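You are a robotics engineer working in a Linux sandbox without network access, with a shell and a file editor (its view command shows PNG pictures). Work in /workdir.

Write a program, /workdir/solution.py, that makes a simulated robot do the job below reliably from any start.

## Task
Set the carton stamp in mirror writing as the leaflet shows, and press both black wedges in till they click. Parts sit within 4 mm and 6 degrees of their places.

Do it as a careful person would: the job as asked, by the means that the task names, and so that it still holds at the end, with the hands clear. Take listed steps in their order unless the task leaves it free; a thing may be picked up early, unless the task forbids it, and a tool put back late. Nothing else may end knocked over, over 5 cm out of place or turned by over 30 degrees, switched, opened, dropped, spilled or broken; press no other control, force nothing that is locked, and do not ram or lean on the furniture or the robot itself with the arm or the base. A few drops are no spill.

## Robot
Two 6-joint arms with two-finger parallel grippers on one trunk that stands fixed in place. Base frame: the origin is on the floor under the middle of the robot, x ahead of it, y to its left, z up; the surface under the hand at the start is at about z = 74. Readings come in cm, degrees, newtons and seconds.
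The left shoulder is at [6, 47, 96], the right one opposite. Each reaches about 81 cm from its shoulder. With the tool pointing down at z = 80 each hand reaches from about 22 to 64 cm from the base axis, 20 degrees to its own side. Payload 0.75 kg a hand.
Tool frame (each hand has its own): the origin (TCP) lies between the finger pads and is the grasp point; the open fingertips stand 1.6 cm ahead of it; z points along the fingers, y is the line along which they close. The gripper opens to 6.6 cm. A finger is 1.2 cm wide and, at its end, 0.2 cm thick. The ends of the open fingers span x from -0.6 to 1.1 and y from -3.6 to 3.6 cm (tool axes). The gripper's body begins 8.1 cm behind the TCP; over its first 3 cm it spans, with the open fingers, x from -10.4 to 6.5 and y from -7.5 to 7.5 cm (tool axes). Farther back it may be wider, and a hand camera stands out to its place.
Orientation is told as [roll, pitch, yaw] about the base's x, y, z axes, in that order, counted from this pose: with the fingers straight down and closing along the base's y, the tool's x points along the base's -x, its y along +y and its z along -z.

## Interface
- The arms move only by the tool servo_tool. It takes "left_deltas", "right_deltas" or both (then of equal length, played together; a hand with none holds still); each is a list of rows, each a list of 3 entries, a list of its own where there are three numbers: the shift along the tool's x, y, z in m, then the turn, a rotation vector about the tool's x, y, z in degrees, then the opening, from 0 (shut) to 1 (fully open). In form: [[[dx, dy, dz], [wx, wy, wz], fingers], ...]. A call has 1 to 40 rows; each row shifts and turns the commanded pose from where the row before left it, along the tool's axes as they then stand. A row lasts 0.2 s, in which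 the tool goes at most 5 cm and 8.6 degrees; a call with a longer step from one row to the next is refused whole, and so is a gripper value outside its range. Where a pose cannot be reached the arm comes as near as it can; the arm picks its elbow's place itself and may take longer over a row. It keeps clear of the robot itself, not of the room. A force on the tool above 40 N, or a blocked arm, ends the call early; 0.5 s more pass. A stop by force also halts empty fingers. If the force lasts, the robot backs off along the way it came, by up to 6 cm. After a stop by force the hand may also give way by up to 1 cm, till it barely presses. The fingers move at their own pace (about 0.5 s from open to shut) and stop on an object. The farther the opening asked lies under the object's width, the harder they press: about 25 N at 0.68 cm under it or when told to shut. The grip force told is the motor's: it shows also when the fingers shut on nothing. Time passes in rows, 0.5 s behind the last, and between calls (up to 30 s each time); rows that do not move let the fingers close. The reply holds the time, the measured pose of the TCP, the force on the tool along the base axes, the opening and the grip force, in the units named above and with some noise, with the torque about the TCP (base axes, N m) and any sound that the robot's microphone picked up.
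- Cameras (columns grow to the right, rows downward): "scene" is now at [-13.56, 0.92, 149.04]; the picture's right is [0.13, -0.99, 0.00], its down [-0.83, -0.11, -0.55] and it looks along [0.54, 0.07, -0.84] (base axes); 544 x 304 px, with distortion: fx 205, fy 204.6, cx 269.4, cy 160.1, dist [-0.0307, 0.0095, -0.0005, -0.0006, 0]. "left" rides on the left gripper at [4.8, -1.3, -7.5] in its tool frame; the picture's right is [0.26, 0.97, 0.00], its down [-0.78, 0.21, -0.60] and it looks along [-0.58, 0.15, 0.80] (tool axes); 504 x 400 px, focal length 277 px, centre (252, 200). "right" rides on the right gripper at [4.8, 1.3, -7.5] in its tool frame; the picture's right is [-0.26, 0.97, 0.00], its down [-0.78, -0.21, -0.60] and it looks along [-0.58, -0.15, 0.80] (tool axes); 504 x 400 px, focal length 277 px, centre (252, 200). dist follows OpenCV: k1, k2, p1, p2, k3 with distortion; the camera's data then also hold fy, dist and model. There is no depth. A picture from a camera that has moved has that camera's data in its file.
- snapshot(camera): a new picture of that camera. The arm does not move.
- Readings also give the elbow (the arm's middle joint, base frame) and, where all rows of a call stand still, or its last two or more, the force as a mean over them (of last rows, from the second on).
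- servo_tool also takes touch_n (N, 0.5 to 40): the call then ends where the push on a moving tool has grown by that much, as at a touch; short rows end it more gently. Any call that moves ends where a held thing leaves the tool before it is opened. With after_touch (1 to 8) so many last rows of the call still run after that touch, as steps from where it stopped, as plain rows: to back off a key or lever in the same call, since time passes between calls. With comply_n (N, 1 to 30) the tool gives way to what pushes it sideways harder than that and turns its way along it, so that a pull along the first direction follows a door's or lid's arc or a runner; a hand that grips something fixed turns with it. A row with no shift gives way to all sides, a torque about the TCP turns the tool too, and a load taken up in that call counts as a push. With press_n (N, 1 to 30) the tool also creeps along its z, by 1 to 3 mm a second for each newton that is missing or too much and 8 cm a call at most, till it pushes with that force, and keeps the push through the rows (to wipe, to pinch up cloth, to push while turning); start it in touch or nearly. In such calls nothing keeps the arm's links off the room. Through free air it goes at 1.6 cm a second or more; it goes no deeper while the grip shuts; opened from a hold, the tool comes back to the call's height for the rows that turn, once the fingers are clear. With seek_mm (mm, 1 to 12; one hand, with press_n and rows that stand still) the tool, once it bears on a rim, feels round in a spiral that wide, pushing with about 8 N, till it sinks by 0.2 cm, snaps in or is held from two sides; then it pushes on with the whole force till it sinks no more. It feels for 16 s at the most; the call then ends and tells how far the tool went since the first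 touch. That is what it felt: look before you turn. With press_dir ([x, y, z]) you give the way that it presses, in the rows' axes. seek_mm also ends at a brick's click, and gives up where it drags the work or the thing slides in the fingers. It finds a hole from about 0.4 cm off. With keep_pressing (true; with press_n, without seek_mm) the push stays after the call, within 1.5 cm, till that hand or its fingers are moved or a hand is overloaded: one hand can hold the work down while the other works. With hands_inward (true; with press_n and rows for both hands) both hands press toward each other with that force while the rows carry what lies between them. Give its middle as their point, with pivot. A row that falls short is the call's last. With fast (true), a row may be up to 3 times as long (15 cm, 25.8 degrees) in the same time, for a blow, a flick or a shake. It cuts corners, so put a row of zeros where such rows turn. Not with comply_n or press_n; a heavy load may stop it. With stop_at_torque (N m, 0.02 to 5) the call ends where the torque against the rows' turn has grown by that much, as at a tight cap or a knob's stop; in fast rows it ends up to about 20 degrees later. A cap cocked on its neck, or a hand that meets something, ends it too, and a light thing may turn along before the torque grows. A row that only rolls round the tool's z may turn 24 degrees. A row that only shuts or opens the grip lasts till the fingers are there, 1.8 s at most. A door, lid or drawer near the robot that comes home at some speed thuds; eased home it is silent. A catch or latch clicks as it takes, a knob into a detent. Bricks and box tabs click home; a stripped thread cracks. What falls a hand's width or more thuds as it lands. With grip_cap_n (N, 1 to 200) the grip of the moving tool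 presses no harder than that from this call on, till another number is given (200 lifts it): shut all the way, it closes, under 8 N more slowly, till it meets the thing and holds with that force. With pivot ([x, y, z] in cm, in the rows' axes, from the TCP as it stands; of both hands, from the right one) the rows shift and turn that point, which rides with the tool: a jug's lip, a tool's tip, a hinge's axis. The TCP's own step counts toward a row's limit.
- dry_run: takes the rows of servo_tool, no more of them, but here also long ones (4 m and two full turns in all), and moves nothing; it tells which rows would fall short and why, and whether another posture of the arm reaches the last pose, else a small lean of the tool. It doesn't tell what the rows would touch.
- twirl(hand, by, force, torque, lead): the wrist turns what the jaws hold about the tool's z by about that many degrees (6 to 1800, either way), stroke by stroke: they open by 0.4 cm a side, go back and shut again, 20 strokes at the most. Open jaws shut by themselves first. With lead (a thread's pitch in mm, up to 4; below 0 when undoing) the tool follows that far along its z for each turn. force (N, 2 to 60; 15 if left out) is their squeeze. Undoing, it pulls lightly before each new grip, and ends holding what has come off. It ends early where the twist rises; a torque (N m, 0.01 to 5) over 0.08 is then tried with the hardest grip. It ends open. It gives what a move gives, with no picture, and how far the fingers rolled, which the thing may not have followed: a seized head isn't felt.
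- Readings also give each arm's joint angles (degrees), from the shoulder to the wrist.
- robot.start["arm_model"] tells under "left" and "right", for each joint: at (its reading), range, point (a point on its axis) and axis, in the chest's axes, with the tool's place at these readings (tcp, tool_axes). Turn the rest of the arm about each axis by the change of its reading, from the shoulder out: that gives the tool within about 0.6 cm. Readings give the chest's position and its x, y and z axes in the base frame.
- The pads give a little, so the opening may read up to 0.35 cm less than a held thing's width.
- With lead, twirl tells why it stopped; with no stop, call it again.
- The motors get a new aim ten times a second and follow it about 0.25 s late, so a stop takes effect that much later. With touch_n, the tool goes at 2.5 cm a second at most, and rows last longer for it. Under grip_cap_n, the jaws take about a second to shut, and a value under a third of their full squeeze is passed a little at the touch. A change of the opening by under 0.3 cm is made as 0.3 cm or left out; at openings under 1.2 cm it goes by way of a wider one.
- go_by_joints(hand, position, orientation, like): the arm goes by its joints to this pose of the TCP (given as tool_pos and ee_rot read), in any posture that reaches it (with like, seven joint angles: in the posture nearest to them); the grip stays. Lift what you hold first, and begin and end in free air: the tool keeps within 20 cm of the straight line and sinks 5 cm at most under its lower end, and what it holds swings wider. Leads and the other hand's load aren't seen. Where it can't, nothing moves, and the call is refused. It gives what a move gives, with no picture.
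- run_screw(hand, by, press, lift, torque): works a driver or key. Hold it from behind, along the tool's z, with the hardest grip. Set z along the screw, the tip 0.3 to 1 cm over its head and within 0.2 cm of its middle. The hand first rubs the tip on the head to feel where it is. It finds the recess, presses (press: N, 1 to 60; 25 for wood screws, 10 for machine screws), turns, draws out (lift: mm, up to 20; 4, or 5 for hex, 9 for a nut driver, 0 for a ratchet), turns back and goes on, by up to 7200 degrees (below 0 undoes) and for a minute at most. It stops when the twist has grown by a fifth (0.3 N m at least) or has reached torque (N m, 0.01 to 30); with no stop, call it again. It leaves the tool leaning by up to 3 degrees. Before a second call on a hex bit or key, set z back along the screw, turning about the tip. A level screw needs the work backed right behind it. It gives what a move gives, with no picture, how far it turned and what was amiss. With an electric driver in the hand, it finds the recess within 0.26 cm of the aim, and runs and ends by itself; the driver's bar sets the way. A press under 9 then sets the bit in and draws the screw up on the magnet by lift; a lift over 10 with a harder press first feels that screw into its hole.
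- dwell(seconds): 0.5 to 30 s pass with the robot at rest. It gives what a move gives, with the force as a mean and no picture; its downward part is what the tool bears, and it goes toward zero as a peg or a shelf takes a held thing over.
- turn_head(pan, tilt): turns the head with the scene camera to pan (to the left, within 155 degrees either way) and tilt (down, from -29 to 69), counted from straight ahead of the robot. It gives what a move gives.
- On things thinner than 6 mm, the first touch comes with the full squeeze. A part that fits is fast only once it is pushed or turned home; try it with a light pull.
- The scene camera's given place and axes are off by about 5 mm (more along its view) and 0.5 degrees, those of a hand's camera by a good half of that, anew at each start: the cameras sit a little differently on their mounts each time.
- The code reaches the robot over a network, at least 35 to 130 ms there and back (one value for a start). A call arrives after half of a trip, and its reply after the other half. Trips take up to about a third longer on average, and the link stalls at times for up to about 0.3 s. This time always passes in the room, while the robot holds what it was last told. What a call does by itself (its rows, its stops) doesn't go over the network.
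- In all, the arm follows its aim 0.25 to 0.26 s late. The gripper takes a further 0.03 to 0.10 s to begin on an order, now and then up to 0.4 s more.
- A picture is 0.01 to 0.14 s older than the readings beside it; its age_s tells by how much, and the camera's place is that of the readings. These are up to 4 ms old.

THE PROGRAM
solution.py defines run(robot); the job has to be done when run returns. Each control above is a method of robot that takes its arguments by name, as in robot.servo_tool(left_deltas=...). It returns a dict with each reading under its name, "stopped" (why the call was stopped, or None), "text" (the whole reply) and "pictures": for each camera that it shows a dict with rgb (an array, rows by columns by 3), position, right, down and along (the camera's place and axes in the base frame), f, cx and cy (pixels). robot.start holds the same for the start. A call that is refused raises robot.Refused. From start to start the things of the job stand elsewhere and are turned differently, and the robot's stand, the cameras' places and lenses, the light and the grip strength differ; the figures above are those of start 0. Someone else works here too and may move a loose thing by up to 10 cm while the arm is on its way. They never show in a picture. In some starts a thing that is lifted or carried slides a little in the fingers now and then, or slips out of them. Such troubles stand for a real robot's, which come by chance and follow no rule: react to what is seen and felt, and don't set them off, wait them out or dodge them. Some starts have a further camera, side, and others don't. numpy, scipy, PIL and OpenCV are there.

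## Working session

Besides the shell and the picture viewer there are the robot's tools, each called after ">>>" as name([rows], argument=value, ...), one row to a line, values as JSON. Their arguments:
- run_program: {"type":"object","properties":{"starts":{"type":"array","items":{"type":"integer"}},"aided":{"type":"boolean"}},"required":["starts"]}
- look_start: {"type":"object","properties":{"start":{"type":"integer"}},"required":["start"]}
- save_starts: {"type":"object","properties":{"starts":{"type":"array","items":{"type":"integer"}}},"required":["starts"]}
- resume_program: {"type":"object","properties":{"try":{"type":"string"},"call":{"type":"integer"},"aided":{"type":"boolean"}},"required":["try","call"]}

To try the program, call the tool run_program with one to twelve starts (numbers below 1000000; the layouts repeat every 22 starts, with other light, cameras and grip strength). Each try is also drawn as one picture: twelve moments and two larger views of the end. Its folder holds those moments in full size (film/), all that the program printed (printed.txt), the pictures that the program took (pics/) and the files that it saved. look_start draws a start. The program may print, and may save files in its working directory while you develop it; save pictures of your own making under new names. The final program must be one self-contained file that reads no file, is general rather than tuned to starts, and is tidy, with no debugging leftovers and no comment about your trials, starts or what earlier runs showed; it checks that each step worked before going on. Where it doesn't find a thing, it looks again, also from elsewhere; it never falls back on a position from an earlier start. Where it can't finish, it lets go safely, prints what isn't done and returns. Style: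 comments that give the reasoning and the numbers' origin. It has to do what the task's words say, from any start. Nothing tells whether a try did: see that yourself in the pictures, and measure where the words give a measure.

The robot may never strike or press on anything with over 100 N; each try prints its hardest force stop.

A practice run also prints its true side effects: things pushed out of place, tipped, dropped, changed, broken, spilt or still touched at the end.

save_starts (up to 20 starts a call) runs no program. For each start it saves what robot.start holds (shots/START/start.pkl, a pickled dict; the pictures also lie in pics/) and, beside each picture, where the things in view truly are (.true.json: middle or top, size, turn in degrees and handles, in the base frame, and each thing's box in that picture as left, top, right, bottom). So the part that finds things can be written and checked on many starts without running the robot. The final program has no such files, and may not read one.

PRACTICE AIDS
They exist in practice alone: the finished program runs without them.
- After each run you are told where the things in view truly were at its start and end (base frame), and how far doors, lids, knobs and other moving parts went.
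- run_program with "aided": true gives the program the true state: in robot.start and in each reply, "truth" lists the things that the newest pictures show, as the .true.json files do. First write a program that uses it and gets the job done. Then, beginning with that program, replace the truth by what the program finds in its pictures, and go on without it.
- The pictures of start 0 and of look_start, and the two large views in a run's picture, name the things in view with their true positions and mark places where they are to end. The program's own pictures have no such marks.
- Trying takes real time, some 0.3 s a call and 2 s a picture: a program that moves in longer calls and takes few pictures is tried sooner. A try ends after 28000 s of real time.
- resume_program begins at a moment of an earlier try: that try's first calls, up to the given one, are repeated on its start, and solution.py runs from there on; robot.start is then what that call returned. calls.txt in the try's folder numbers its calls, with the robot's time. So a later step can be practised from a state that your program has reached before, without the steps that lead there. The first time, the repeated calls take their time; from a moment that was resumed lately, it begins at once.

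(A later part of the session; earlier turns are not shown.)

```bash
cd /workdir; cat src/e_plan.py src/f_arm.py
```

```text
# ---------------------------------------------------------------------------------------------
# Planning. Poses of a hand are rated by how near they come to the joints' ends and to a height
# map of the table; a part that cannot go straight into the chase is set down and taken anew.
# ---------------------------------------------------------------------------------------------
FULL_GAP = 6.6
ROOM = 2.0  # by how much the jaws are wider than the part that they come for

# Joint ranges with a margin for friction and error; the wrist's bend also keeps clear of zero,
# where its two rolls line up. Within SOFT of an end, a pose starts to cost.
JOINT_LOW = np.array([-120, -60, 21, -165, 10, -168])
JOINT_HIGH = np.array([120, 69.2, 160, 165, 121, 168])
SOFT = np.array([10, 7, 10, 40, 18, 25])
SPARE = np.array([40, 0.8, 8, 8, 4, 6])  # how much of the margin a correction may use up

# Corners of the gripper's rail, of the hand camera, of the housing opposite it and of the wrist.
BODY = np.array([(x, y, -8.1) for x in (-3.5, 3.5) for y in (-7.5, -3.7, 0, 3.7, 7.5)]
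                + [(x, y, z) for x, z in ((6.7, -7.8), (-10.5, -9.5), (-11.5, -11.6), (-7.5, -9))
                   for y in (-2.4, 0, 2.4)]
                + [(x, y, -20) for x in (-4, 4) for y in (-4, 4)])


def finger_points(gap):
    return np.array([corner for side in (-1, 1) for depth in (0, 0.6, 1.2, 2, 3, 4.5, 6)
                     for corner in finger_corners(gap, side, depth, 0.82 + 0.25 * depth,
                                                  -0.13 - 0.35 * depth, 0, 0.32 + 0.45 * depth)])


def leaning(azimuth, lean):
    """The tool leaning from straight down toward an azimuth, with its camera on the upper side."""
    return turn(Z, azimuth) @ turn(Y, -np.asarray(lean)) @ turn(Z, 180) @ FINGERS_DOWN


def touching(place, azimuth, lean, spin):
    """Poses in which the shut fingers rest on a place, with the lowest edge of their ends."""
    turned = leaning(azimuth, lean) @ turn(Z, spin)
    # That edge lies 0.3 to 0.5 cm off their middle.
    edge = turned[:, Z, :3] * [-0.4, -0.4, 0] / np.sin(np.radians(lean + 1))[:, None]
    return shift(*place) @ turned @ shift(*-(FINGERTIP + edge).T)


def raised(pose, height):
    return shift(0, 0, height) @ pose


def strain(joints):
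    room = np.nan_to_num(np.minimum(joints - JOINT_LOW, JOINT_HIGH - joints), nan=-1) / SOFT
    return np.where(room.min(-1) < 0, np.inf, np.sum(np.clip(1 - room, 0, 1)**2, -1))


class Heights:
    """How high things stand over each cell of the table, as it is and grown by 1 cm."""

    CELL, CORNER = 0.2, np.array([-10, -90])

    def __init__(self, world, without=(), filled=False):
        self.exact = np.full((550, 900), TABLE_TOP, np.float32)
        # The robot's platform, and the leaflet, 42 cm wide, that leans back behind the chase.
        self.draw(box((-10, -90, 0), (19.5, 90, 0)), 84)
        middle = 0 if world.chase is None else world.chase.place[Y]
        for x in np.arange(71.5, 86):
            self.draw(box((x, middle - 12.5, 0), (100, middle + 35, 0)),
                      TABLE_TOP + 2.2 * (x - 70.5))
        if world.chase is not None:
            pose = world.chase.pose
            self.draw(carry(pose, world.chase.shape.corners), pose[Z, 3] + CHASE_TOP)
            for x in ROW_X:
                self.draw(carry(pose, box((x - 1.9, -ROW_END + 0.1, 0), (x + 1.9, ROW_END - 0.1, 0))),
                          pose[Z, 3] + CHASE_FLOOR + filled * SHAPES["wedge"].size[Z])
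        parts = [carry(part.pose, box(-part.shape.size / 2, part.shape.size / 2))
                 for part in world.rows[0] + world.rows[1] + world.loose if part not in without]
        for corners in sorted(parts, key=lambda corners: corners[:, Z].max()):
            self.draw(corners, corners[:, Z].max())
        self.grown = cv2.dilate(self.exact, cv2.getStructuringElement(cv2.MORPH_ELLIPSE, (11, 11)))

    def cells(self, points):
        return np.clip((points[..., :2] - self.CORNER) / self.CELL + 0.5, 0, [549, 899]).astype(int)

    def draw(self, corners, height):
        hull = cv2.convexHull(self.cells(corners)[:, ::-1].astype(np.int32))
        cv2.fillConvexPoly(self.exact, hull, float(height))

    def clearance(self, poses, points, grown=True):
        """The least height of the points, carried by each pose, over what lies under them."""
        points = carry(poses, points)
        cells = self.cells(points)
        under = (self.grown if grown else self.exact)[cells[..., X], cells[..., Y]]
        return np.min(points[..., Z] - under, -1)


def rate(world, hand, tools, heights, gap):
    """A cost for each tool pose: inf where the arm cannot go, or where the hand would touch."""
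    cost = np.full(tools.shape[:-2], np.inf)
    down = tools[..., Z, Z] < -0.4
    cost[down] = strain(world.joints(hand, tools[down]))
    good = np.isfinite(cost)
    body = heights.clearance(tools[good], BODY)
    fingers = heights.clearance(tools[good], finger_points(gap), grown=False)
    crowded = heights.clearance(tools[good], finger_points(gap)) < 0
    cost[good] += np.where((body < 0.4) | (fingers < 0.1), np.inf,
                           np.clip(2.5 - body, 0, 3)**2 / 2 + 3 * (body < 0.9) + 0.5 * crowded)
    return cost


def grasps(kind):
    """All grips of a part, as tool poses in the part's frame, and the width that each one spans.

    The jaws close along one of its axes, and come from any side in steps of 5 degrees. The
    fingertips go to its middle: that is level with the rim when a block stands in its channel.
    On a wedge they stay a little higher, as they then have to stay over the rim.
    """
    axis, azimuth, lean = grid([X, Y, Z], [0, 180], np.arange(-180, 180, 5))
    closing = np.array([turn(Z, 90), turn(Z, 0), turn(X, 90)])[axis]
    height = (axis != Z) * (0.3 if kind == "wedge" else -0.1)
    return (shift(0, 0, height) @ closing @ leaning(azimuth, lean) @ shift(*-FINGERTIP),
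            SHAPES[kind].size[axis])


def rate_grasps(world, hand, kind, poses, heights, wanted=True, room=ROOM):
    """Costs (pose, grasp) of taking a part from these poses, or of setting it down there."""
    tools, widths = grasps(kind)
    cost = np.full((len(poses), len(tools)), np.inf)
    for width in np.unique(widths):
        columns = np.flatnonzero((widths == width) & wanted)
        # The fingers have to come from above, with the jaws about level.
        rows, kept = np.nonzero((poses[:, Z, :3] @ tools[columns, :3, Z].T < -0.5)
                                & (np.abs(poses[:, Z, :3] @ tools[columns, :3, Y].T) < 0.6))
        placed = poses[rows] @ tools[columns[kept]]
        # The camera sees best from straight above, where a lean of 35 degrees puts it.
        sidelong = np.degrees(np.arccos(np.clip(placed[:, Z, :3] @ [0.57, 0, -0.82], -1, 1)))
        cost[rows, columns[kept]] = rate(world, hand, placed, heights, width + room) + sidelong / 80
    return cost


def loading_poses(world, kind, row):
    """Poses of a part standing in the free left end of its channel, and their costs.

    Tipping it toward the left shoulder lengthens the reach. That is harmless, as it turns in the
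    plane of the channel and falls level when let go.
    """
    size = SHAPES[kind].size
    if kind == "wedge":
        # Its foot is narrow, so a wedge also goes in when it is canted a little across the row.
        places, tips, cants = [ROW_END - 1.2], [0, 2, 4], [0, 2, 4]
    else:
        # Each finger needs room beside the block: 0.9 cm at the wall, and 1.5 cm at the taller
        # block on its right. More room at the wall lets the push that follows begin lower.
        last = world.rows[row][-1] if world.rows[row] else None
        face = -ROW_END if last is None else world.left_face(last)
        places = [y for y in ROW_END - size[X] / 2 - np.array([2.7, 2.1, 1.5, 0.9])
                  if y - size[X] / 2 - face > 1.8] or [ROW_END - size[X] / 2 - 0.9]
        tips, cants = [0, 3, 6, 9, 12], [0]
    y, tip, cant, half = grid(places, tips, cants, [0, 180] if kind in EITHER_WAY_ROUND else [0])
    height = size[Z] / 2 + size[X] / 2 * np.sin(np.radians(tip))
    height += 0.2 * (kind == "wedge")  # till it is pressed in, it rests on its catch
    return (shift(ROW_X[row], y, CHASE_FLOOR) @ turn(Y, -cant) @ shift(0, 0, height)
            @ turn(X, -tip) @ turn(Z, half - 90), tip / 12 + cant / 4 + (y - min(places)) / 4)


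def rate_loading(world, kind, tools, heights):
    """Costs of tool poses over the chase, where the camera is to look down on the part.

    The jaws close along the row on a block. A wedge leaves them no room there, so they close
    across the row.
    """
    cost = np.full(tools.shape[:-2], np.inf)
    local = turn(Z, 90 * (kind == "wedge")) @ inverse(world.chase.pose) @ tools
    lean = np.degrees(np.arctan2(local[..., X, Z], -local[..., Z, Z]))
    good = (local[..., Y, Y] < -0.9) & (lean > 15) & (lean < 55)
    body = heights.clearance(tools[good], BODY)
    cost[good] = (2 * strain(world.joints("left", tools[good])) + np.abs(lean[good] - 32) / 15
                  + np.where(body < 0.9, np.inf, np.clip(2.5 - body, 0, 2)**2 / 2))
    return cost


def free_spots(heights, count):
    """Places on the table with nothing near, in the region that both hands reach well."""
    x, y = grid(np.arange(26, 50, 1.0), np.arange(-24, 45, 1.0))
    room = cv2.distanceTransform((heights.exact <= TABLE_TOP).astype(np.uint8), cv2.DIST_L2, 5)
    room = room[tuple(heights.cells(np.c_[x, y]).T)] * heights.CELL
    cost = np.clip(7 - room, 0, 7)**2 / 6 + np.hypot((x - 36) / 20, (y - 10) / 40)
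    spots = []
    for k in np.argsort(cost):
        if room[k] > 3.6 and all(np.hypot(x[k] - a, y[k] - b) > 4 for a, b, _ in spots):
            spots.append((x[k], y[k], cost[k]))
    return np.array(spots[:count])


def table_poses(kind, heights, faces=range(6)):
    """Poses in which a part may be set down, and their costs."""
    spots, ways = free_spots(heights, 20), resting_ways(kind)
    spot, angle, face = grid(range(len(spots)), np.arange(0, 360, 15), faces)
    return (shift(spots[spot, 0], spots[spot, 1], TABLE_TOP) @ turn(Z, angle) @ ways[face],
            spots[spot, 2] + 2.0 * (ways[face, Z, Z] < -0.5))


class Move:
    """A part's next move: the hand, its grip, and where the part is then to go."""

    def __init__(self, cost, part, hand, grip, square, width, room, goal):
        self.cost, self.part, self.hand, self.width, self.room = cost, part, hand, width, room
        self.grip = grip  # the tool in the part's frame as the jaws close
        self.square = square  # and once they have squared the part
        self.goal = goal  # a pose on the table, or None for the chase

    def tool(self):
        return self.part.pose @ self.grip


def rate_taking(world, part, heights):
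    """Costs (hand, manner, grasp) of taking a part from where it lies, and the manners.

    The first manner is square, at the middle and with the jaws wide. Between other things they
    may open less. At the end of the reach they may be turned or tipped a little, or grip nearer
    the corner that faces the shoulder. A manner is told as a change of the part's frame.
    """
    spin, tip, room, *nearer = grid([0, -10, 10, -20, 20, -30, 30], [0, 2.5, 8], [ROOM, 0.9],
                                    [0, 1], [0, 1], [0, 1])
    kept = (room == ROOM) | ((spin == 0) & (tip == 0))
    spin, tip, room, nearer = spin[kept], tip[kept], room[kept], np.array(nearer).T[kept]
    tools, half = grasps(part.kind)[0], part.shape.corners.max(0)
    closing, facing = np.abs(tools[:, :3, Y]).round(), shift(*-part.place) @ part.pose
    costs, manners = np.zeros((2, len(spin), len(tools))), []
    for cost, hand in zip(costs, SIDE):
        toward = bearing(hand, part.place)
        corner = np.sign((shoulder(hand) - part.place) @ part.pose[:3, :3])
        manner = (shift(*(nearer * corner * np.minimum(0.55 * half, half - 0.6)).T)
                  @ inverse(facing) @ turn(Z, toward) @ turn(Y, -tip) @ turn(Z, spin - toward)
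                  @ facing)
        for value in (ROOM, 0.9):
            poses = part.pose @ manner[room == value]
            cost[room == value] = rate_grasps(world, hand, part.kind, poses, heights, room=value)
        # Both fingertips have to close on their faces, at least 0.4 cm from the edges.
        grips = manner[:, None] @ tools
        tips, line = np.abs(carry(grips, FINGERTIP[None])[..., 0, :]), np.abs(grips[..., :3, Y])
        ends = tips + line * (closing @ half / np.sum(line * closing, -1))[..., None]
        cost[np.any(np.where(closing, tips > 0.15, ends > half - 0.4), -1)] = np.inf
        manners.append(manner)
    extra = np.abs(spin) / 7 + tip / 5 + 1.2 * nearer.sum(1) + 2 * (ROOM - room)
    return costs + extra[:, None], np.array(manners), room


def plan(world, part, row, straight_in, setbacks):
    """The first move of the cheapest chain of grips that ends with the part in its channel."""
    heights = Heights(world, [part])
    tools, widths = grasps(part.kind)
    here, manners, room = rate_taking(world, part, heights)
    # Lest a grip that fails be tried for ever, repeated setbacks favour other hands and sides.
    liking = np.random.default_rng(setbacks).uniform(-1, 1, (2, 9))
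    here += np.clip(setbacks - 1, 0, 3) * (1 + liking @ tools[:, :3, :3].reshape(-1, 9).T / 2)[:, None]
    # value is the cost that is still to come once a hand has the part in a certain grip.
    seats, seat_cost = loading_poses(world, part.kind, row)
    value = np.full((2, len(tools)), np.inf)
    seated = (world.chase.pose @ seats)[:, None] @ tools
    value[0] = np.min(rate_loading(world, part.kind, seated, heights) + seat_cost[:, None], 0)
    total, goals = np.full(here.shape, np.inf), None
    if straight_in:
        total[:, 0] = here[:, 0] + value
    poses, pose_cost = table_poses(part.kind, heights)
    for _ in range(4):
        if total.min() < (3.5 if goals is None else np.inf):
            break
        # One more regrasp: the best table poses for the grips so far, and the grips that lead
        # to those poses.
        onward = pose_cost + np.min([rate_grasps(world, hand, part.kind, poses, heights,
                                                 np.isfinite(value[k])) + value[k]
                                     for k, hand in enumerate(SIDE)], (0, 2))
        best = np.flatnonzero(np.isfinite(onward))
        best = best[np.random.default_rng(0).permutation(len(best))[:700]]
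        if len(best) == 0:
            break
        setting = np.array([rate_grasps(world, hand, part.kind, poses[best], heights)
                            + onward[best, None] for hand in SIDE]) + 1.0
        value = setting.min(1)
        if total.min() < (here + value[:, None]).min():
            break
        total, goals = here + value[:, None], poses[best][setting.argmin(1)]
    if not np.isfinite(total.min()):
        return None
    k, manner, grasp = np.unravel_index(np.argmin(total), total.shape)
    return Move(total.min(), part, list(SIDE)[k], manners[k, manner] @ tools[grasp], tools[grasp],
                widths[grasp], room[manner], None if goals is None else goals[k, grasp])


def pinch(world, part, setbacks):
    """The last resort at the end of the reach: a grip of any slant on the very edge of a part."""
    hand, half = nearer_hand(part.place), part.shape.corners.max(0)
    swing, lean, spin, *share = np.random.default_rng(setbacks).uniform(
        [-20, 30, -180, 0, 0, 0], [20, 56, 180, 1, 1, 1], (300000, 6)).T
    axes = leaning(bearing(hand, part.place) + swing, lean) @ turn(Z, spin)
    line = np.abs(axes[:, :3, Y] @ part.pose[:3, :3])
    closing = np.eye(3)[line.argmax(1)]
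    corner = half * np.sign((shoulder(hand) - part.place) @ part.pose[:3, :3])
    tips, askew = np.transpose(share) * corner * (1 - closing), np.degrees(np.arccos(line.max(1)))
    ends = np.abs(tips) + line * (closing @ half / line.max(1))[:, None]
    margin = np.min(half - ends + 9 * closing, 1)
    tools = shift(*carry(part.pose, tips).T) @ axes @ shift(*-FINGERTIP)
    cost, heights = np.full(len(tools), np.inf), Heights(world, [part])
    for axis in (X, Y, Z):
        good = (closing[:, axis] > 0) & (margin > 0.15) & (askew < 32)
        cost[good] = rate(world, hand, tools[good], heights, 2 * half[axis] + 1.6)
    best = np.argmin(cost + askew / 10 + 20 * np.clip(0.5 - margin, 0, 1))
    if not np.isfinite(cost[best]):
        return None
    grip = inverse(part.pose) @ tools[best]
    normal = closing[best] * np.sign(grip[:3, Y])
    square = Rotation.align_vectors([normal], [grip[:3, Y]])[0].as_rotvec(degrees=True)
    return Move(cost[best], part, hand, grip, nudge(np.r_[0, 0, 0, square]) @ grip,
                closing[best] @ part.shape.size, 1.6, None)



# ---------------------------------------------------------------------------------------------
# An arm. Its joints are soft and stick, so each one is aimed ahead of where it is to stop, and
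# the aim is taken back once it is there, lest it creep on.
# ---------------------------------------------------------------------------------------------
PARKED = np.array([5.0, -15, 125, 0, 70, 0])  # before its own shoulder, 22 cm over the table
MOST_ROWS = 40

# N m per radian of shoulder, elbow and wrist, from the force read while leaning on a stop. The
# other joints bear no load in a press that leans straight away from the shoulder.
STIFFNESS = np.array([np.inf, 255, 400, np.inf, 168, np.inf])


class Upset(Exception):
    """A move did not go as planned; things have to be looked at anew."""


def play(joints):
    """Middle and half width of the band by which an aim may lead a joint without moving it.

    The numbers come from driving each joint to and fro. The shoulder's grow with its load.
    """
    load = np.sin(np.radians(joints[..., 1:2] + ELBOW_KINK))
    return ([0, -0.58, -0.3, 0, 0, 0] + load * [0, -1.26, 0, 0, 0, 0],
            [0.14, 0.77, 0.42, 0.19, 0.23, 0.15] + load * [0, 0.65, 0, 0, 0, 0])


def apart(one, other):
    """The distance and the angle between two poses."""
    step = inverse(one) @ other
    cosine = (np.trace(step[..., :3, :3], axis1=-2, axis2=-1) - 1) / 2
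    return np.linalg.norm(step[..., :3, 3], axis=-1), np.degrees(np.arccos(np.clip(cosine, -1, 1)))


class Arm:
    def __init__(self, robot, hand, world):
        self.robot, self.hand, self.world = robot, hand, world
        picture = robot.start["pictures"][hand]
        self.told_mount = inverse(tool_reading(robot.start, hand)) @ camera_pose(picture)
        self.mount, self.mounts = self.told_mount, []
        self.table = table_colour(picture["rgb"])
        self.read(robot.start)
        self.aim = self.joints  # the joint angles of the commanded pose
        self.checks = np.zeros(6)  # by how many moves each of them has been confirmed
        self.opening = 1.0
        self.in_hand = None  # the held part's pose in the tool frame
        self.clicks = 0
        # For each pixel, how many pixels away the open fingers and the picture's border are.
        view = View(picture, self.mount, self.table)
        self.focal, self.centre = view.focal, view.centre
        free = np.pad(np.ones(np.array(view.colours.shape) - 2, np.uint8), 1)
        for hull in finger_hulls(FULL_GAP):
            view.fill(free, hull, 0, 2)
        self.free = cv2.distanceTransform(free, cv2.DIST_L2, 5)

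    def read(self, reply):
        # The pose is read more finely than the joint angles.
        self.joints = backward(self.hand, tool_reading(reply, self.hand))
        self.gap = reply[self.hand + "_finger_gap"]

    def tool(self):
        return self.world.tool(self.hand, self.joints)

    def send(self, aims, fast=False):
        """Plays a row for each aim, or several where one would be too long. Returns the reply."""
        aims = np.vstack([self.aim, aims])
        distance, angle = apart(forward(self.hand, aims[:-1]), forward(self.hand, aims[1:]))
        counts = (np.maximum(distance / 4.7, angle / 8.2) / (3 if fast else 1)).astype(int) + 1
        aims = np.vstack([np.linspace(a, b, n + 1)[1:] for a, b, n in zip(aims, aims[1:], counts)])
        for first in range(0, len(aims), MOST_ROWS):
            chunk = np.vstack([self.aim, aims[first:first + MOST_ROWS]])
            poses = forward(self.hand, chunk)
            steps = [between(a, b) for a, b in zip(poses, poses[1:])]
            rows = [[(step[:3] / 100).tolist(), step[3:].tolist(), self.opening] for step in steps]
            try:
                reply = self.robot.servo_tool(**{self.hand + "_deltas": rows}, fast=fast)
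            except self.robot.Refused as refusal:
                raise Upset(str(refusal)) from refusal
            self.read(reply)
            self.aim = chunk[-1]
            self.clicks += any(word in str(reply.get("heard")) for word in ("click", "snap"))
            if reply["stopped"]:
                # A stop makes the measured pose the commanded one.
                self.aim, self.checks = self.joints, np.zeros(6)
                raise Upset(reply["stopped"])
        # No part is as thin as 0.9 cm.
        if self.in_hand is not None and self.gap < 0.9:
            raise Upset("the part has slipped out")
        return reply

    def paced(self, path, pace):
        """Stops along a dense path of joint readings, at most pace cm apart, easing in and out."""
        distance, angle = apart(forward(self.hand, path[:-1]), forward(self.hand, path[1:]))
        # A row may turn 3 degrees for each cm of the pace, and 7 in any case.
        angle = np.maximum(angle, 0.8 * np.abs(np.diff(path, axis=0)).max(1))
        effort = np.r_[0, np.cumsum(np.maximum(distance / pace, angle / max(7, 3 * pace)) + 1e-9)]
        time = np.linspace(0, 1, int(np.ceil(1.25 * effort[-1])) + 1)[1:]
        done = np.interp(time, [0, 0.15, 0.85, 1], [0, 0.065, 0.935, 1]) * effort[-1]
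        return np.stack([np.interp(done, effort, angles) for angles in path.T], 1)

    def follow(self, stops, free=True, fast=False):
        """Goes through these joint readings, one in each row. free: nothing is touched."""
        sense, aims = np.zeros(6), []
        for before, after in zip(np.vstack([self.joints, stops]), stops):
            sense = np.clip(sense + (after - before) / 0.04, -1, 1)
            middle, half = play(after)
            aims.append(after + middle + half * sense)
        # The robot leaves errors of up to 0.5 degrees in its aims till a longer step makes it
        # solve them anew; a twitch of the last joint is such a step, and moves nothing else.
        sense[5] = 1 if sense[5] >= 0 else -1
        last = stops[-1] + middle + half * sense
        self.send(aims + [last - [0, 0, 0, 0, 0, 1.3 * sense[5]], last, stops[-1] + middle], fast)
        if free:
            # A miss shows that the commanded pose is not as reckoned. Up to 1.3 degrees it may
            # also be the robot's own scatter, so that much is averaged over the last four moves.
            moved = np.abs(sense) == 1
            self.checks = np.clip(self.checks + moved, 0, 4)
            miss, trust = moved * (self.joints - stops[-1]), 1 - 1 / np.maximum(self.checks, 1)
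            self.aim = self.aim + miss - trust * np.clip(miss, -1.3, 1.3)

    def glide(self, tools, pace=1.2, free=True):
        """Takes the tool through these poses in straight lines."""
        corners = [self.tool()] + list(tools)
        poses = np.array([a @ nudge(share * between(a, b)) for a, b in zip(corners, corners[1:])
                          for share in np.linspace(0.1, 1, 10)])
        path = self.world.joints(self.hand, poses)
        if not np.all((path > JOINT_LOW - SPARE) & (path < JOINT_HIGH + SPARE)):
            raise Upset("out of reach")
        self.follow(self.paced(np.vstack([self.joints, path]), pace), free)

    def rise(self, height):
        """Goes straight up or, where the joints do not allow that, raises the shoulder."""
        joints = self.world.joints(self.hand, raised(self.tool(), height))
        if not np.abs(joints - self.joints).max() < 25:
            joints = self.joints - [0, height, 0, 0, 0, 0]
        self.follow(self.paced(np.linspace(self.joints, joints, 10), 1.5))

    def trim(self, tool, tolerance):
        """Corrects the pose till it is within tolerance, or as near as three tries bring it."""
        for _ in range(3):
            distance, angle = apart(self.tool(), tool)
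            if distance > 0.9:
                raise Upset("something is in the way")
            if angle < 0.8 and np.all(np.abs(self.tool()[:3, 3] - tool[:3, 3]) < tolerance):
                break
            self.follow(self.world.joints(self.hand, tool)[None])

    def travel(self, joints, gap=None):
        """Goes to these readings by its joints, with the shoulder raised to clear all things."""
        if not np.all((joints > JOINT_LOW - SPARE) & (joints < JOINT_HIGH + SPARE)):
            raise Upset("out of reach")
        if gap is not None:
            self.opening = gap / FULL_GAP
        points = np.vstack([BODY, finger_points(FULL_GAP)])
        if self.in_hand is not None:
            points = np.vstack([points, carry(self.in_hand, self.world.held.shape.corners)])
        heights = Heights(self.world)
        # A part that is not known yet may stand anywhere.
        heights.grown = np.maximum(heights.grown, TABLE_TOP + 3.2)
        for lift in np.arange(0, 40, 1.5)[:, None] * [0, -1, 0, 0, 0, 0]:
            crossing = np.linspace(self.joints, joints, 60) + lift
            if heights.clearance(self.world.tool(self.hand, crossing), points).min() > 2:
                break
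        stops = self.paced(crossing, 6 if self.in_hand is None else 5)
        if lift.any():
            stops = np.vstack([self.paced(np.linspace(self.joints, crossing[0]), 2.5), stops,
                               self.paced(np.linspace(crossing[-1], joints), 2.5)])
        self.follow(stops, fast=True)

    def park(self):
        if np.abs(self.joints - PARKED).max() > 5:
            self.travel(PARKED, FULL_GAP)

    def grip(self, gap):
        self.opening = min(gap / FULL_GAP, 1.0)
        self.send([self.aim])

    def press(self, forces):
        """Presses straight down with the fingertips, harder and harder, till something clicks.

        The arm is six times as stiff toward its shoulder as downward, so a command straight down
        would push askew. Each joint is led by its share of the load instead. Friction takes up
        some of the lead, and what the force reading thus lacks is added.
        """
        tips = carry(forward(self.hand, self.joints + np.vstack([np.zeros(6), 0.01 * np.eye(6)])),
                     FINGERTIP[None])[:, 0]
        levers = (tips[1:] - tips[0]) / 100 / np.radians(0.01)
        give = np.degrees(levers[:, Z] / STIFFNESS)
        rest, asked, felt, clicks = self.aim, 0, 0, self.clicks
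        for force in forces:
            reply = self.send([self.aim - give * (force - asked + 0.5 * (asked - felt))] * 4)
            asked, felt = force, reply[self.hand + "_wrist_force"][Z]
            if self.clicks > clicks:
                break
        self.send(np.linspace(self.aim, rest, 4)[1:])

    def look(self):
        """Takes a picture into the world's model. Returns the parts that it shows."""
        world, held = self.world, self.world.held
        picture = self.robot.snapshot(camera=self.hand)["pictures"][self.hand]
        self.joints = backward(self.hand, camera_pose(picture) @ inverse(self.told_mount))
        if held is None and self.gap > FULL_GAP - 0.1 and len(self.mounts) < 5:
            mount, quality = true_mount(picture, self.told_mount, self.gap, self.table)
            if quality > 0.7:
                self.mounts.append(mount)
                self.mount = np.median(self.mounts, 0)
        world.arm_moved(self.hand, self.joints)
        tool = self.tool()
        if held is not None:
            held.pose = tool @ self.in_hand
        view = View(picture, tool @ self.mount, self.table)
        for hull in finger_hulls(self.gap):
            view.fill(view.colours, carry(tool, hull), HIDDEN, 2)
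        seen = world.take_in(view, self.hand, self.joints, self.mount)
        if held is not None:
            self.in_hand = inverse(self.tool()) @ held.pose
        return seen
```

```bash
cd /workdir; cat src/g_job.py
```

```text
# ---------------------------------------------------------------------------------------------
# The job. There is no room for fingers between seated blocks, so the left hand sets each block
# into the free left end of its channel and pushes it along toward the yellow bar. Every step is
# chosen from what was last seen, so a mishap only leads to some more steps.
# ---------------------------------------------------------------------------------------------
CELLS = np.stack(grid(np.arange(23, 78, 2.0), np.arange(-54, 55, 2.0), [TABLE_TOP + 1.2]), 1)
PATIENCE = 24  # steps without another part coming home; a wedge takes about 7


class Stuck(Exception):
    """The job cannot be finished."""


def around(place, radius):
    """Weights for the table's cells, highest near a place."""
    return 1 / (1 + (np.linalg.norm(CELLS[:, :2] - place[:2], axis=1) / radius)**4)


def hovering(tool):
    """A pose drawn back from a grip, from which the camera sees the whole part."""
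    return raised(tool @ shift(0, 0, -2), 2.2)


class Job:
    def __init__(self, robot):
        self.world = World()
        self.arms = {hand: Arm(robot, hand, self.world) for hand in SIDE}
        self.arm = self.arms["left"]  # the one at work
        self.setbacks = 0  # failed steps since a part last came home

    def use(self, hand):
        """Sets an arm to work, once the other one is out of its way."""
        for self.arm in sorted(self.arms.values(), key=lambda arm: arm.hand == hand):
            if self.arm.hand != hand:
                self.arm.park()
        return self.arm

    # ----- Looking -----

    def in_sight(self, arm, cameras):
        """For each camera pose, the cells on which a part would show whole and near enough."""
        local = carry(inverse(cameras), CELLS)
        pixels = local[..., :2] / np.maximum(local[..., 2:], 0.3) * arm.focal + arm.centre
        column, row = np.moveaxis(np.clip(pixels, 0, np.array(arm.free.shape[::-1]) - 1), -1, 0)
        # A part reaches some 3 cm from its middle.
        return ((arm.free[row.astype(int), column.astype(int)] * local[..., Z] > 3 * arm.focal)
                & (np.linalg.norm(local, axis=-1) < FAR - 6))

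    def view_most(self, weights, hands, levels):
        """Looks from where most of the weighted cells show. Returns those that did."""
        heights, options = Heights(self.world), []
        x, y, z, lean, spin = grid(np.arange(32, 70, 6), np.arange(-48, 49, 6), levels,
                                   [20, 35, 50], [-30, 0, 30])
        places = np.c_[x, y, TABLE_TOP + z]
        for hand in hands:
            arm = self.arms[hand]
            tools = shift(*places.T) @ leaning(bearing(hand, places) + spin, lean)
            tools = tools[(rate(self.world, hand, tools, heights, FULL_GAP) < 0.1)
                          & (heights.clearance(tools, finger_points(FULL_GAP)) > 4)]
            # Changing arms takes time, and looking again from the same place tells nothing new.
            score = (self.in_sight(arm, tools @ arm.mount) @ weights * (1 + (arm is self.arm))
                     * np.clip(apart(arm.tool(), tools)[0] / 10, 0, 1))
            options.append((score.max(), hand, tools[np.argmax(score)]))
        _, hand, tool = max(options, key=lambda option: option[0])
        arm = self.use(hand)
        arm.travel(self.world.joints(hand, tool), FULL_GAP)
        arm.look()
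        return self.in_sight(arm, arm.tool() @ arm.mount)

    def search(self, found, weights, most, levels=(16, 23)):
        """Looks over the table, the weightiest cells first, till found() or for most views."""
        for _ in range(most):
            if found():
                break
            weights = weights * (1 - 0.9 * self.view_most(weights, SIDE, levels))
        return found()

    def survey(self):
        world = self.world
        if not self.search(lambda: world.chase is not None, around(np.array([54, 0]), 12), 8):
            raise Stuck("the chase was not found")
        weights = np.ones(len(CELLS))
        for hand in sorted(SIDE, key=lambda hand: hand != self.arm.hand):
            # Each arm begins by setting its errors right on the chase.
            if hand not in world.last_joints:
                weights *= 1 - 0.9 * self.view_most(around(world.chase.place, 12), [hand], [16])
        self.search(world.all_known, weights * (1 - 0.9 * around(world.chase.place, 10)), 12)

    def inspect(self, part):
        """Looks at a block's sign or along a wedge's chamfers, from near by. True if it shows."""
        heights = Heights(self.world)
        azimuth, lean = grid(np.arange(0, 360, 10), np.arange(-10, 66, 5))
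        tools = shift(*part.place) @ leaning(azimuth, lean) @ shift(3, 0, -7)
        sight = tools[:, :3, :3] @ [-0.47, 0, 0.88]
        if part.kind == "wedge":
            cost = 4 * np.abs(np.abs(sight @ part.pose[:3, Y]) - 0.7)
        else:
            cost = 4 * (1 + sight @ part.pose[:3, Z])
        cost += 10 * np.clip(0.65 + sight[:, Z], 0, 1)  # the table is to be behind it
        for earlier in part.sights:
            cost += 10 * np.clip(sight @ earlier - 0.85, 0, 1)
        cost[heights.clearance(tools, finger_points(FULL_GAP)) < 1.5] = np.inf
        cost = cost + [rate(self.world, hand, tools, heights, FULL_GAP)
                       + 0.3 * (hand != self.arm.hand) for hand in SIDE]
        k, best = np.unravel_index(np.argmin(cost), cost.shape)
        part.sights.append(sight[best])
        if not np.isfinite(cost.min()):
            return False
        arm = self.use(list(SIDE)[k])
        arm.travel(self.world.joints(arm.hand, tools[best]), FULL_GAP)
        return part in arm.look()

    def find(self, kind):
        """The loose parts of a kind, after a search for any that has gone or is not known."""
        world = self.world

        def known():
            return [part for part in world.loose if part.kind == kind]

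        if world.lost:
            self.search(world.all_known, sum(around(place, 9) for place in world.lost), 6, (9, 16))
            world.lost.clear()
        for most, levels in ((8, (16, 23)), (20, (9, 16))):
            # A block that was misread from afar shows as one too many of another kind.
            for part in list(world.loose):
                if not known() and world.count(part.kind) > 0 and part in world.loose:
                    self.inspect(part)
            if self.search(known, np.ones(len(CELLS)), most, levels):
                return known()
        raise Stuck(f"no loose '{kind}' was found")

    # ----- Handling -----

    def pick(self, move):
        """Takes a part up. False if a close look shows that it does not lie as planned."""
        world, part = self.world, move.part
        arm, kind, planned = self.use(move.hand), part.kind, part.pose
        arm.travel(world.joints(arm.hand, hovering(move.tool())), FULL_GAP)
        if part not in arm.look():
            if part in world.loose and not self.inspect(part):
                world.forget(part)
            self.setbacks += 1
            return False
        if part.doubtful:
            self.inspect(part)
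            return False
        if part.kind in EITHER_WAY_ROUND and part.pose[:3, Y] @ planned[:3, Y] < 0:
            part.pose = part.pose @ turn(Z, 180)
        distance, angle = apart(planned, part.pose)
        if part.kind != kind or distance > 2 or angle > 15:
            return False
        tool = move.tool()
        arm.opening = min((move.width + move.room) / FULL_GAP, 1.0)
        arm.glide([hovering(tool), tool @ shift(0, 0, -0.8), tool])
        arm.trim(tool, 0.2)
        arm.grip(0)
        # The pads give by up to 0.35 cm, and a sign's relief may not count.
        excess, askew = arm.gap - move.width, apart(move.grip, move.square)[1]
        if not -0.55 < excess < 0.2 + 0.04 * askew:
            arm.grip(move.width + move.room)
            raise Upset("the jaws have not met the part as planned")
        world.loose.remove(part)
        world.held, arm.in_hand = part, inverse(arm.tool()) @ part.pose
        if excess > 0.2:
            raise Upset("the part is held askew")
        # The jaws have squared and centred the part, and left it where it was along their faces.
        arm.in_hand[:3, :3], arm.in_hand[Y, 3] = move.square[:3, :3].T, 0
        arm.rise(3)
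        return True

    def let_go(self, room):
        part, self.world.held, self.arm.in_hand = self.world.held, None, None
        self.arm.grip(self.arm.gap + room)
        return part

    def set_down(self, goal):
        """Stands the held part on the table."""
        world, arm = self.world, self.arm
        arm.travel(world.joints(arm.hand, raised(goal @ inverse(arm.in_hand), 2.5)))
        arm.look()
        tool = goal @ inverse(arm.in_hand)
        arm.glide([raised(tool, 1.5), raised(tool, -0.1)], free=False)
        if arm.tool()[Z, 3] > tool[Z, 3] + 1.6:
            raise Upset("the part has landed on something")
        part = self.let_go(1.6)
        part.pose, part.sights, part.lead = goal, [], min(part.lead, 1.2)
        part.awkward = False
        world.loose.append(part)
        arm.rise(3.5)

    def put_aside(self):
        """Sets the held part down wherever the hand can, however it has come to hold it."""
        world, arm = self.world, self.arm
        heights = Heights(world)
        poses, cost = table_poses(world.held.kind, heights)
        tools = poses @ inverse(arm.in_hand)
        cost += rate(world, arm.hand, tools, heights, arm.gap + 1.6) + 20 * np.abs(tools[:, Z, Y])
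        cost += np.sin(self.setbacks * poses[:, X, 3])  # another place after each setback
        if not np.isfinite(cost.min()):
            raise Upset("no place for the part")
        self.set_down(poses[np.argmin(cost)])

    def lower(self, tool):
        """Lowers the held part into its channel till the tool is at this pose, if it can.

        The channel is 0.1 cm wider than a part, and its rim has a chamfer of 0.15 cm. A part that
        lands on the rim, 1.1 cm too high, is slid to and fro under a light load till it drops.
        """
        arm, axes = self.arm, self.world.chase.pose[:3, :3]
        arm.glide([raised(tool, 2.3), raised(tool, 1.55)])
        arm.trim(raised(tool, 1.55), [0.15, 0.25, 0.35])
        arm.glide([raised(tool, -0.1)], pace=0.5, free=False)
        for x, y in ((0.45, 0), (0.7, 0), (0, 0.6), (0.5, 0)):
            if arm.tool()[Z, 3] < tool[Z, 3] + 0.4:
                break
            # The arm slips outward when it is held up, so the first stroke leads inward.
            arm.glide([shift(*axes @ [side * x, -side * y, 0.45]) @ tool for side in (-1, 1, 0)]
                      + [raised(tool, -0.1)], pace=0.25, free=False)

    def load(self, row):
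        """Sets the held part into its channel, aiming anew if it has slid or does not go in."""
        world, arm, part = self.world, self.arm, self.world.held
        seats, seat_cost = loading_poses(world, part.kind, row)
        clicks = arm.clicks

        def tool(seat):
            return world.chase.pose @ seat @ inverse(arm.in_hand)

        for attempt in range(4):
            cost = seat_cost + rate_loading(world, part.kind, tool(seats), Heights(world))
            if not np.isfinite(cost.min()):
                break
            seat = seats[np.argmin(cost)]
            above = raised(seat, 2.7)
            if attempt == 0:
                arm.travel(world.joints(arm.hand, tool(above)))
            else:
                arm.glide([tool(above)])
            arm.look()
            distance, angle = apart(arm.tool(), tool(above))
            if distance > 0.8 or angle > 4:
                continue
            self.lower(tool(seat))
            arm.look()
            local = world.in_chase(part)
            part.home = part.kind == "wedge" and arm.clicks > clicks
            if part.home or (world.below_rim(part) and apart(local, seat)[1] < 12):
                world.rows[row].append(self.let_go(0.8))
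                world.settle(part, row, local[Y, 3])
                arm.rise(2.4)
                return
            arm.rise(2)
        raise Upset("the part does not go into the channel")

    def push(self, row, goal):
        """Pushes the row along with the left fingertip, till its last block ends at goal.

        The open hand is rolled so that the other finger passes over the letters. The tip dips
        into the channel, as a narrow block would tip over if it were pushed high up.
        """
        world, arm = self.world, self.use("left")
        start = world.left_face(world.rows[row][-1]) + 0.35
        y = np.linspace(start, min(goal, start), 12)
        z = CHASE_FLOOR + np.clip(1.2 - 0.8 * (ROW_END - 0.45 - y), 0.45, 1.2)
        lean, roll = grid(np.arange(15, 41, 2.5), np.arange(22, 36, 2))
        tools = (world.chase.pose @ shift(ROW_X[row], y, z) @ turn(X, -roll[:, None])
                 @ leaning(0, lean[:, None]) @ shift(0.13, FULL_GAP / 2, -FINGERTIP[Z]))
        room = Heights(world).clearance(tools, BODY).min(1)
        cost = (strain(world.joints("left", tools)).max(1) + np.abs(lean - 28) / 30
                + np.abs(roll - 25) / 20 + np.clip(2.5 - room, 0, 2.5)**2)
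        tools = tools[np.argmin(cost)]
        if apart(arm.tool(), tools[0])[0] > 8:
            arm.travel(world.joints("left", raised(tools[0], 2.5)), FULL_GAP)
        arm.opening = 1.0
        arm.glide([raised(tools[0], 2.2), tools[0]], pace=2)
        arm.glide(tools[1:], pace=0.8, free=False)
        for part in world.rows[row][::-1]:
            goal = min(goal, world.left_face(part)) - part.shape.size[X]
            world.settle(part, row, goal + 0.1 + part.shape.size[X] / 2)
        back = shift(*0.5 * world.chase.pose[:3, Y]) @ tools[-1]
        arm.glide([back, raised(back, 4)], pace=2)

    def block_home(self, row):
        world, part = self.world, self.world.rows[row][-1]
        # The left hand does not reach to the yellow bar, so a row's first blocks go only as far
        # as its fourth one's place, and push each other home.
        kinds = ORDER[row][:max(4, len(world.rows[row]))]
        goal = sum(SHAPES[kind].size[X] for kind in kinds) - ROW_END
        # The soft arm may stop short, so a further push aims farther. The wedge has 0.2 cm of play.
        further = 0.15 * min(part.pushes, 3)
        part.pushes += 1
        self.push(row, goal - 0.1 - further)
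        if part in self.arm.look() or self.inspect(part):
            part.home = world.left_face(part) < goal + further + (0.2 if len(kinds) == 7 else 0.5)
        else:
            world.forget(part)

    def wedge_home(self, row):
        """Presses a wedge in with the shut fingertips, as upright as the arm can bear on it."""
        world, arm, part = self.world, self.use("left"), self.world.rows[row][-1]
        lean, spin = grid(np.arange(0, 50, 2.0), [90, 180, 270])

        def tools():
            top = part.place + [0, 0, part.shape.top + 0.1]
            return touching(top, bearing("left", top), lean, spin)

        # Under load the shoulder's aim runs 6 degrees ahead, and must stay within its range.
        best = np.argmin(rate(world, "left", tools(), Heights(world, [part]), 0) + lean / 10
                         + np.clip(np.nan_to_num(world.joints("left", tools())[:, 1]) - 57, 0, 20))
        arm.travel(world.joints("left", raised(tools()[best], 3)), FULL_GAP)
        if part not in arm.look():
            world.forget(part)
            return
        clicks = arm.clicks
        try:
            arm.grip(0)
            arm.glide([raised(tools()[best], 1), tools()[best]])
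            arm.trim(tools()[best], 0.2)
            # Push fits take 6 to 30 N; a wedge that stands askew is spared the most at first.
            arm.press([8, 14, 19, 23] + [27, 30] * (part.pushes > 0))
        finally:
            part.home = arm.clicks > clicks
            if not part.home:
                # It stands askew or on its head, so it is taken out and looked at again.
                world.loose.append(world.rows[row].pop())
                part.lead, part.sights, part.pushes = 0, [], part.pushes + 1
        arm.rise(3)

    # ----- The order of things -----

    def awkward(self, part):
        """Whether a part has to be fetched before the filled chase puts it out of reach."""
        world = self.world
        if part.awkward is None and world.over_chase(part.place, 14):
            now, later = (rate_taking(world, part, Heights(world, world.loose, filled))[0].min()
                          for filled in (False, True))
            part.awkward = later > min(now + 3, 15)
        return part.awkward

    def next_move(self, parts, row, due):
        """The cheapest move for one of these parts or else for a neighbour that hems them in."""
        world = self.world
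        moves = [plan(world, part, row, part.kind == due, self.setbacks) for part in parts]
        if any(moves):
            return min(filter(None, moves), key=lambda move: move.cost)
        if np.isfinite(rate_taking(world, parts[0], Heights(world, world.loose))[0].min()):
            # The hand comes from the nearer shoulder, and needs room on that side.
            away = shoulder(nearer_hand(parts[0].place)) - parts[0].place
            way = parts[0].place + 5 * away / np.linalg.norm(away)
            for other in sorted(world.loose, key=lambda other: np.linalg.norm(other.place - way)):
                if other not in parts and np.linalg.norm(other.place - way) < 13:
                    if move := plan(world, other, row, False, self.setbacks):
                        return move
        return None

    def advance(self, row):
        """Takes the next step toward filling a row."""
        world = self.world
        if world.held is not None:
            return self.put_aside()
        if world.rows[row] and not world.rows[row][-1].home:
            last = world.rows[row][-1]
            return self.wedge_home(row) if last.kind == "wedge" else self.block_home(row)
        kind = ORDER[row][len(world.rows[row])]
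        parts = self.find(kind)
        fallen = [part for part in world.loose if world.over_chase(part.place, 0)]
        if [part.kind for part in fallen] == [kind] != ["wedge"] and world.stands_in(fallen[0], row):
            world.loose.remove(fallen[0])
            return world.rows[row].append(fallen[0])
        parts = (fallen or list(filter(self.awkward, world.loose)))[:1] or parts
        move = self.next_move(parts, row, None if fallen else kind)
        if move is None:
            move = pinch(world, parts[0], self.setbacks)
            if move is None:
                raise Stuck(f"the '{parts[0].kind}' lies where no hand can take it")
            if self.pick(move):
                self.put_aside()
        elif move.part.kind == "wedge" and move.part.doubtful:
            self.inspect(move.part)
        elif self.pick(move):
            if move.goal is None:
                self.load(row)
            else:
                self.set_down(move.goal)

    def recover(self):
        """Draws the hand back after an upset, and notes where a part has slipped out."""
        world, arm = self.world, self.arm
        for _ in range(3):
            try:
                if world.held is not None:
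                    arm.grip(0)
                arm.rise(4)
                return
            except Upset:
                if world.held is not None and arm.gap < 0.9:
                    world.held.pose, arm.in_hand = arm.tool(), None
                    world.forget(world.held)

    def attempt(self, step, *arguments):
        """Takes a step, and recovers if it is upset. True if it went as planned."""
        try:
            step(*arguments)
            return True
        except Upset:
            self.setbacks += 1
            self.recover()
            return False

    def do(self):
        if not any(self.attempt(self.survey) for _ in range(3)):
            raise Stuck("the table could not be looked over")
        for row, parts in enumerate(self.world.rows):
            steps = np.zeros(len(ORDER[row]), int)
            while (count := sum(part.home for part in parts)) < len(ORDER[row]):
                if steps[count] == 0:
                    self.setbacks = 0
                steps[count] += 1
                if steps[count] > PATIENCE:
                    raise Stuck(f"the '{ORDER[row][count]}' would not come home")
                self.attempt(self.advance, row)

    def faults(self):
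        """Looks at the stamp from above, and lists what is not as the leaflet shows."""
        world, faults = self.world, []
        if world.chase is not None:
            self.attempt(self.view_most, around(world.chase.place, 12), SIDE, [12])
        for kinds, parts, name in zip(ORDER, world.rows, ("far", "near")):
            widths = np.cumsum([SHAPES[kind].size[X] for kind in kinds])
            for kind, width, part in itertools.zip_longest(kinds, widths, parts):
                if part is None or not part.home:
                    faults.append(f"the '{kind}' of the {name} row is not set")
                elif kind != "wedge" and abs(world.left_face(part) + ROW_END - width) > 0.4:
                    faults.append(f"the '{kind}' of the {name} row is over 4 mm off its place")
        return faults

    def let_go_safely(self):
        for _ in range(3):
            if self.world.held is not None:
                self.attempt(self.put_aside)

    def withdraw(self):
        for self.arm in self.arms.values():
            any(self.attempt(self.arm.park) for _ in range(2))


def run(robot):
    job = Job(robot)
    try:
        job.do()
    except Stuck as trouble:
        print("Stopped:", trouble)
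        job.let_go_safely()
    faults = job.faults()
    job.withdraw()
    print("Not done: " + "; ".join(faults) if faults else "Both rows are set and locked.")
```

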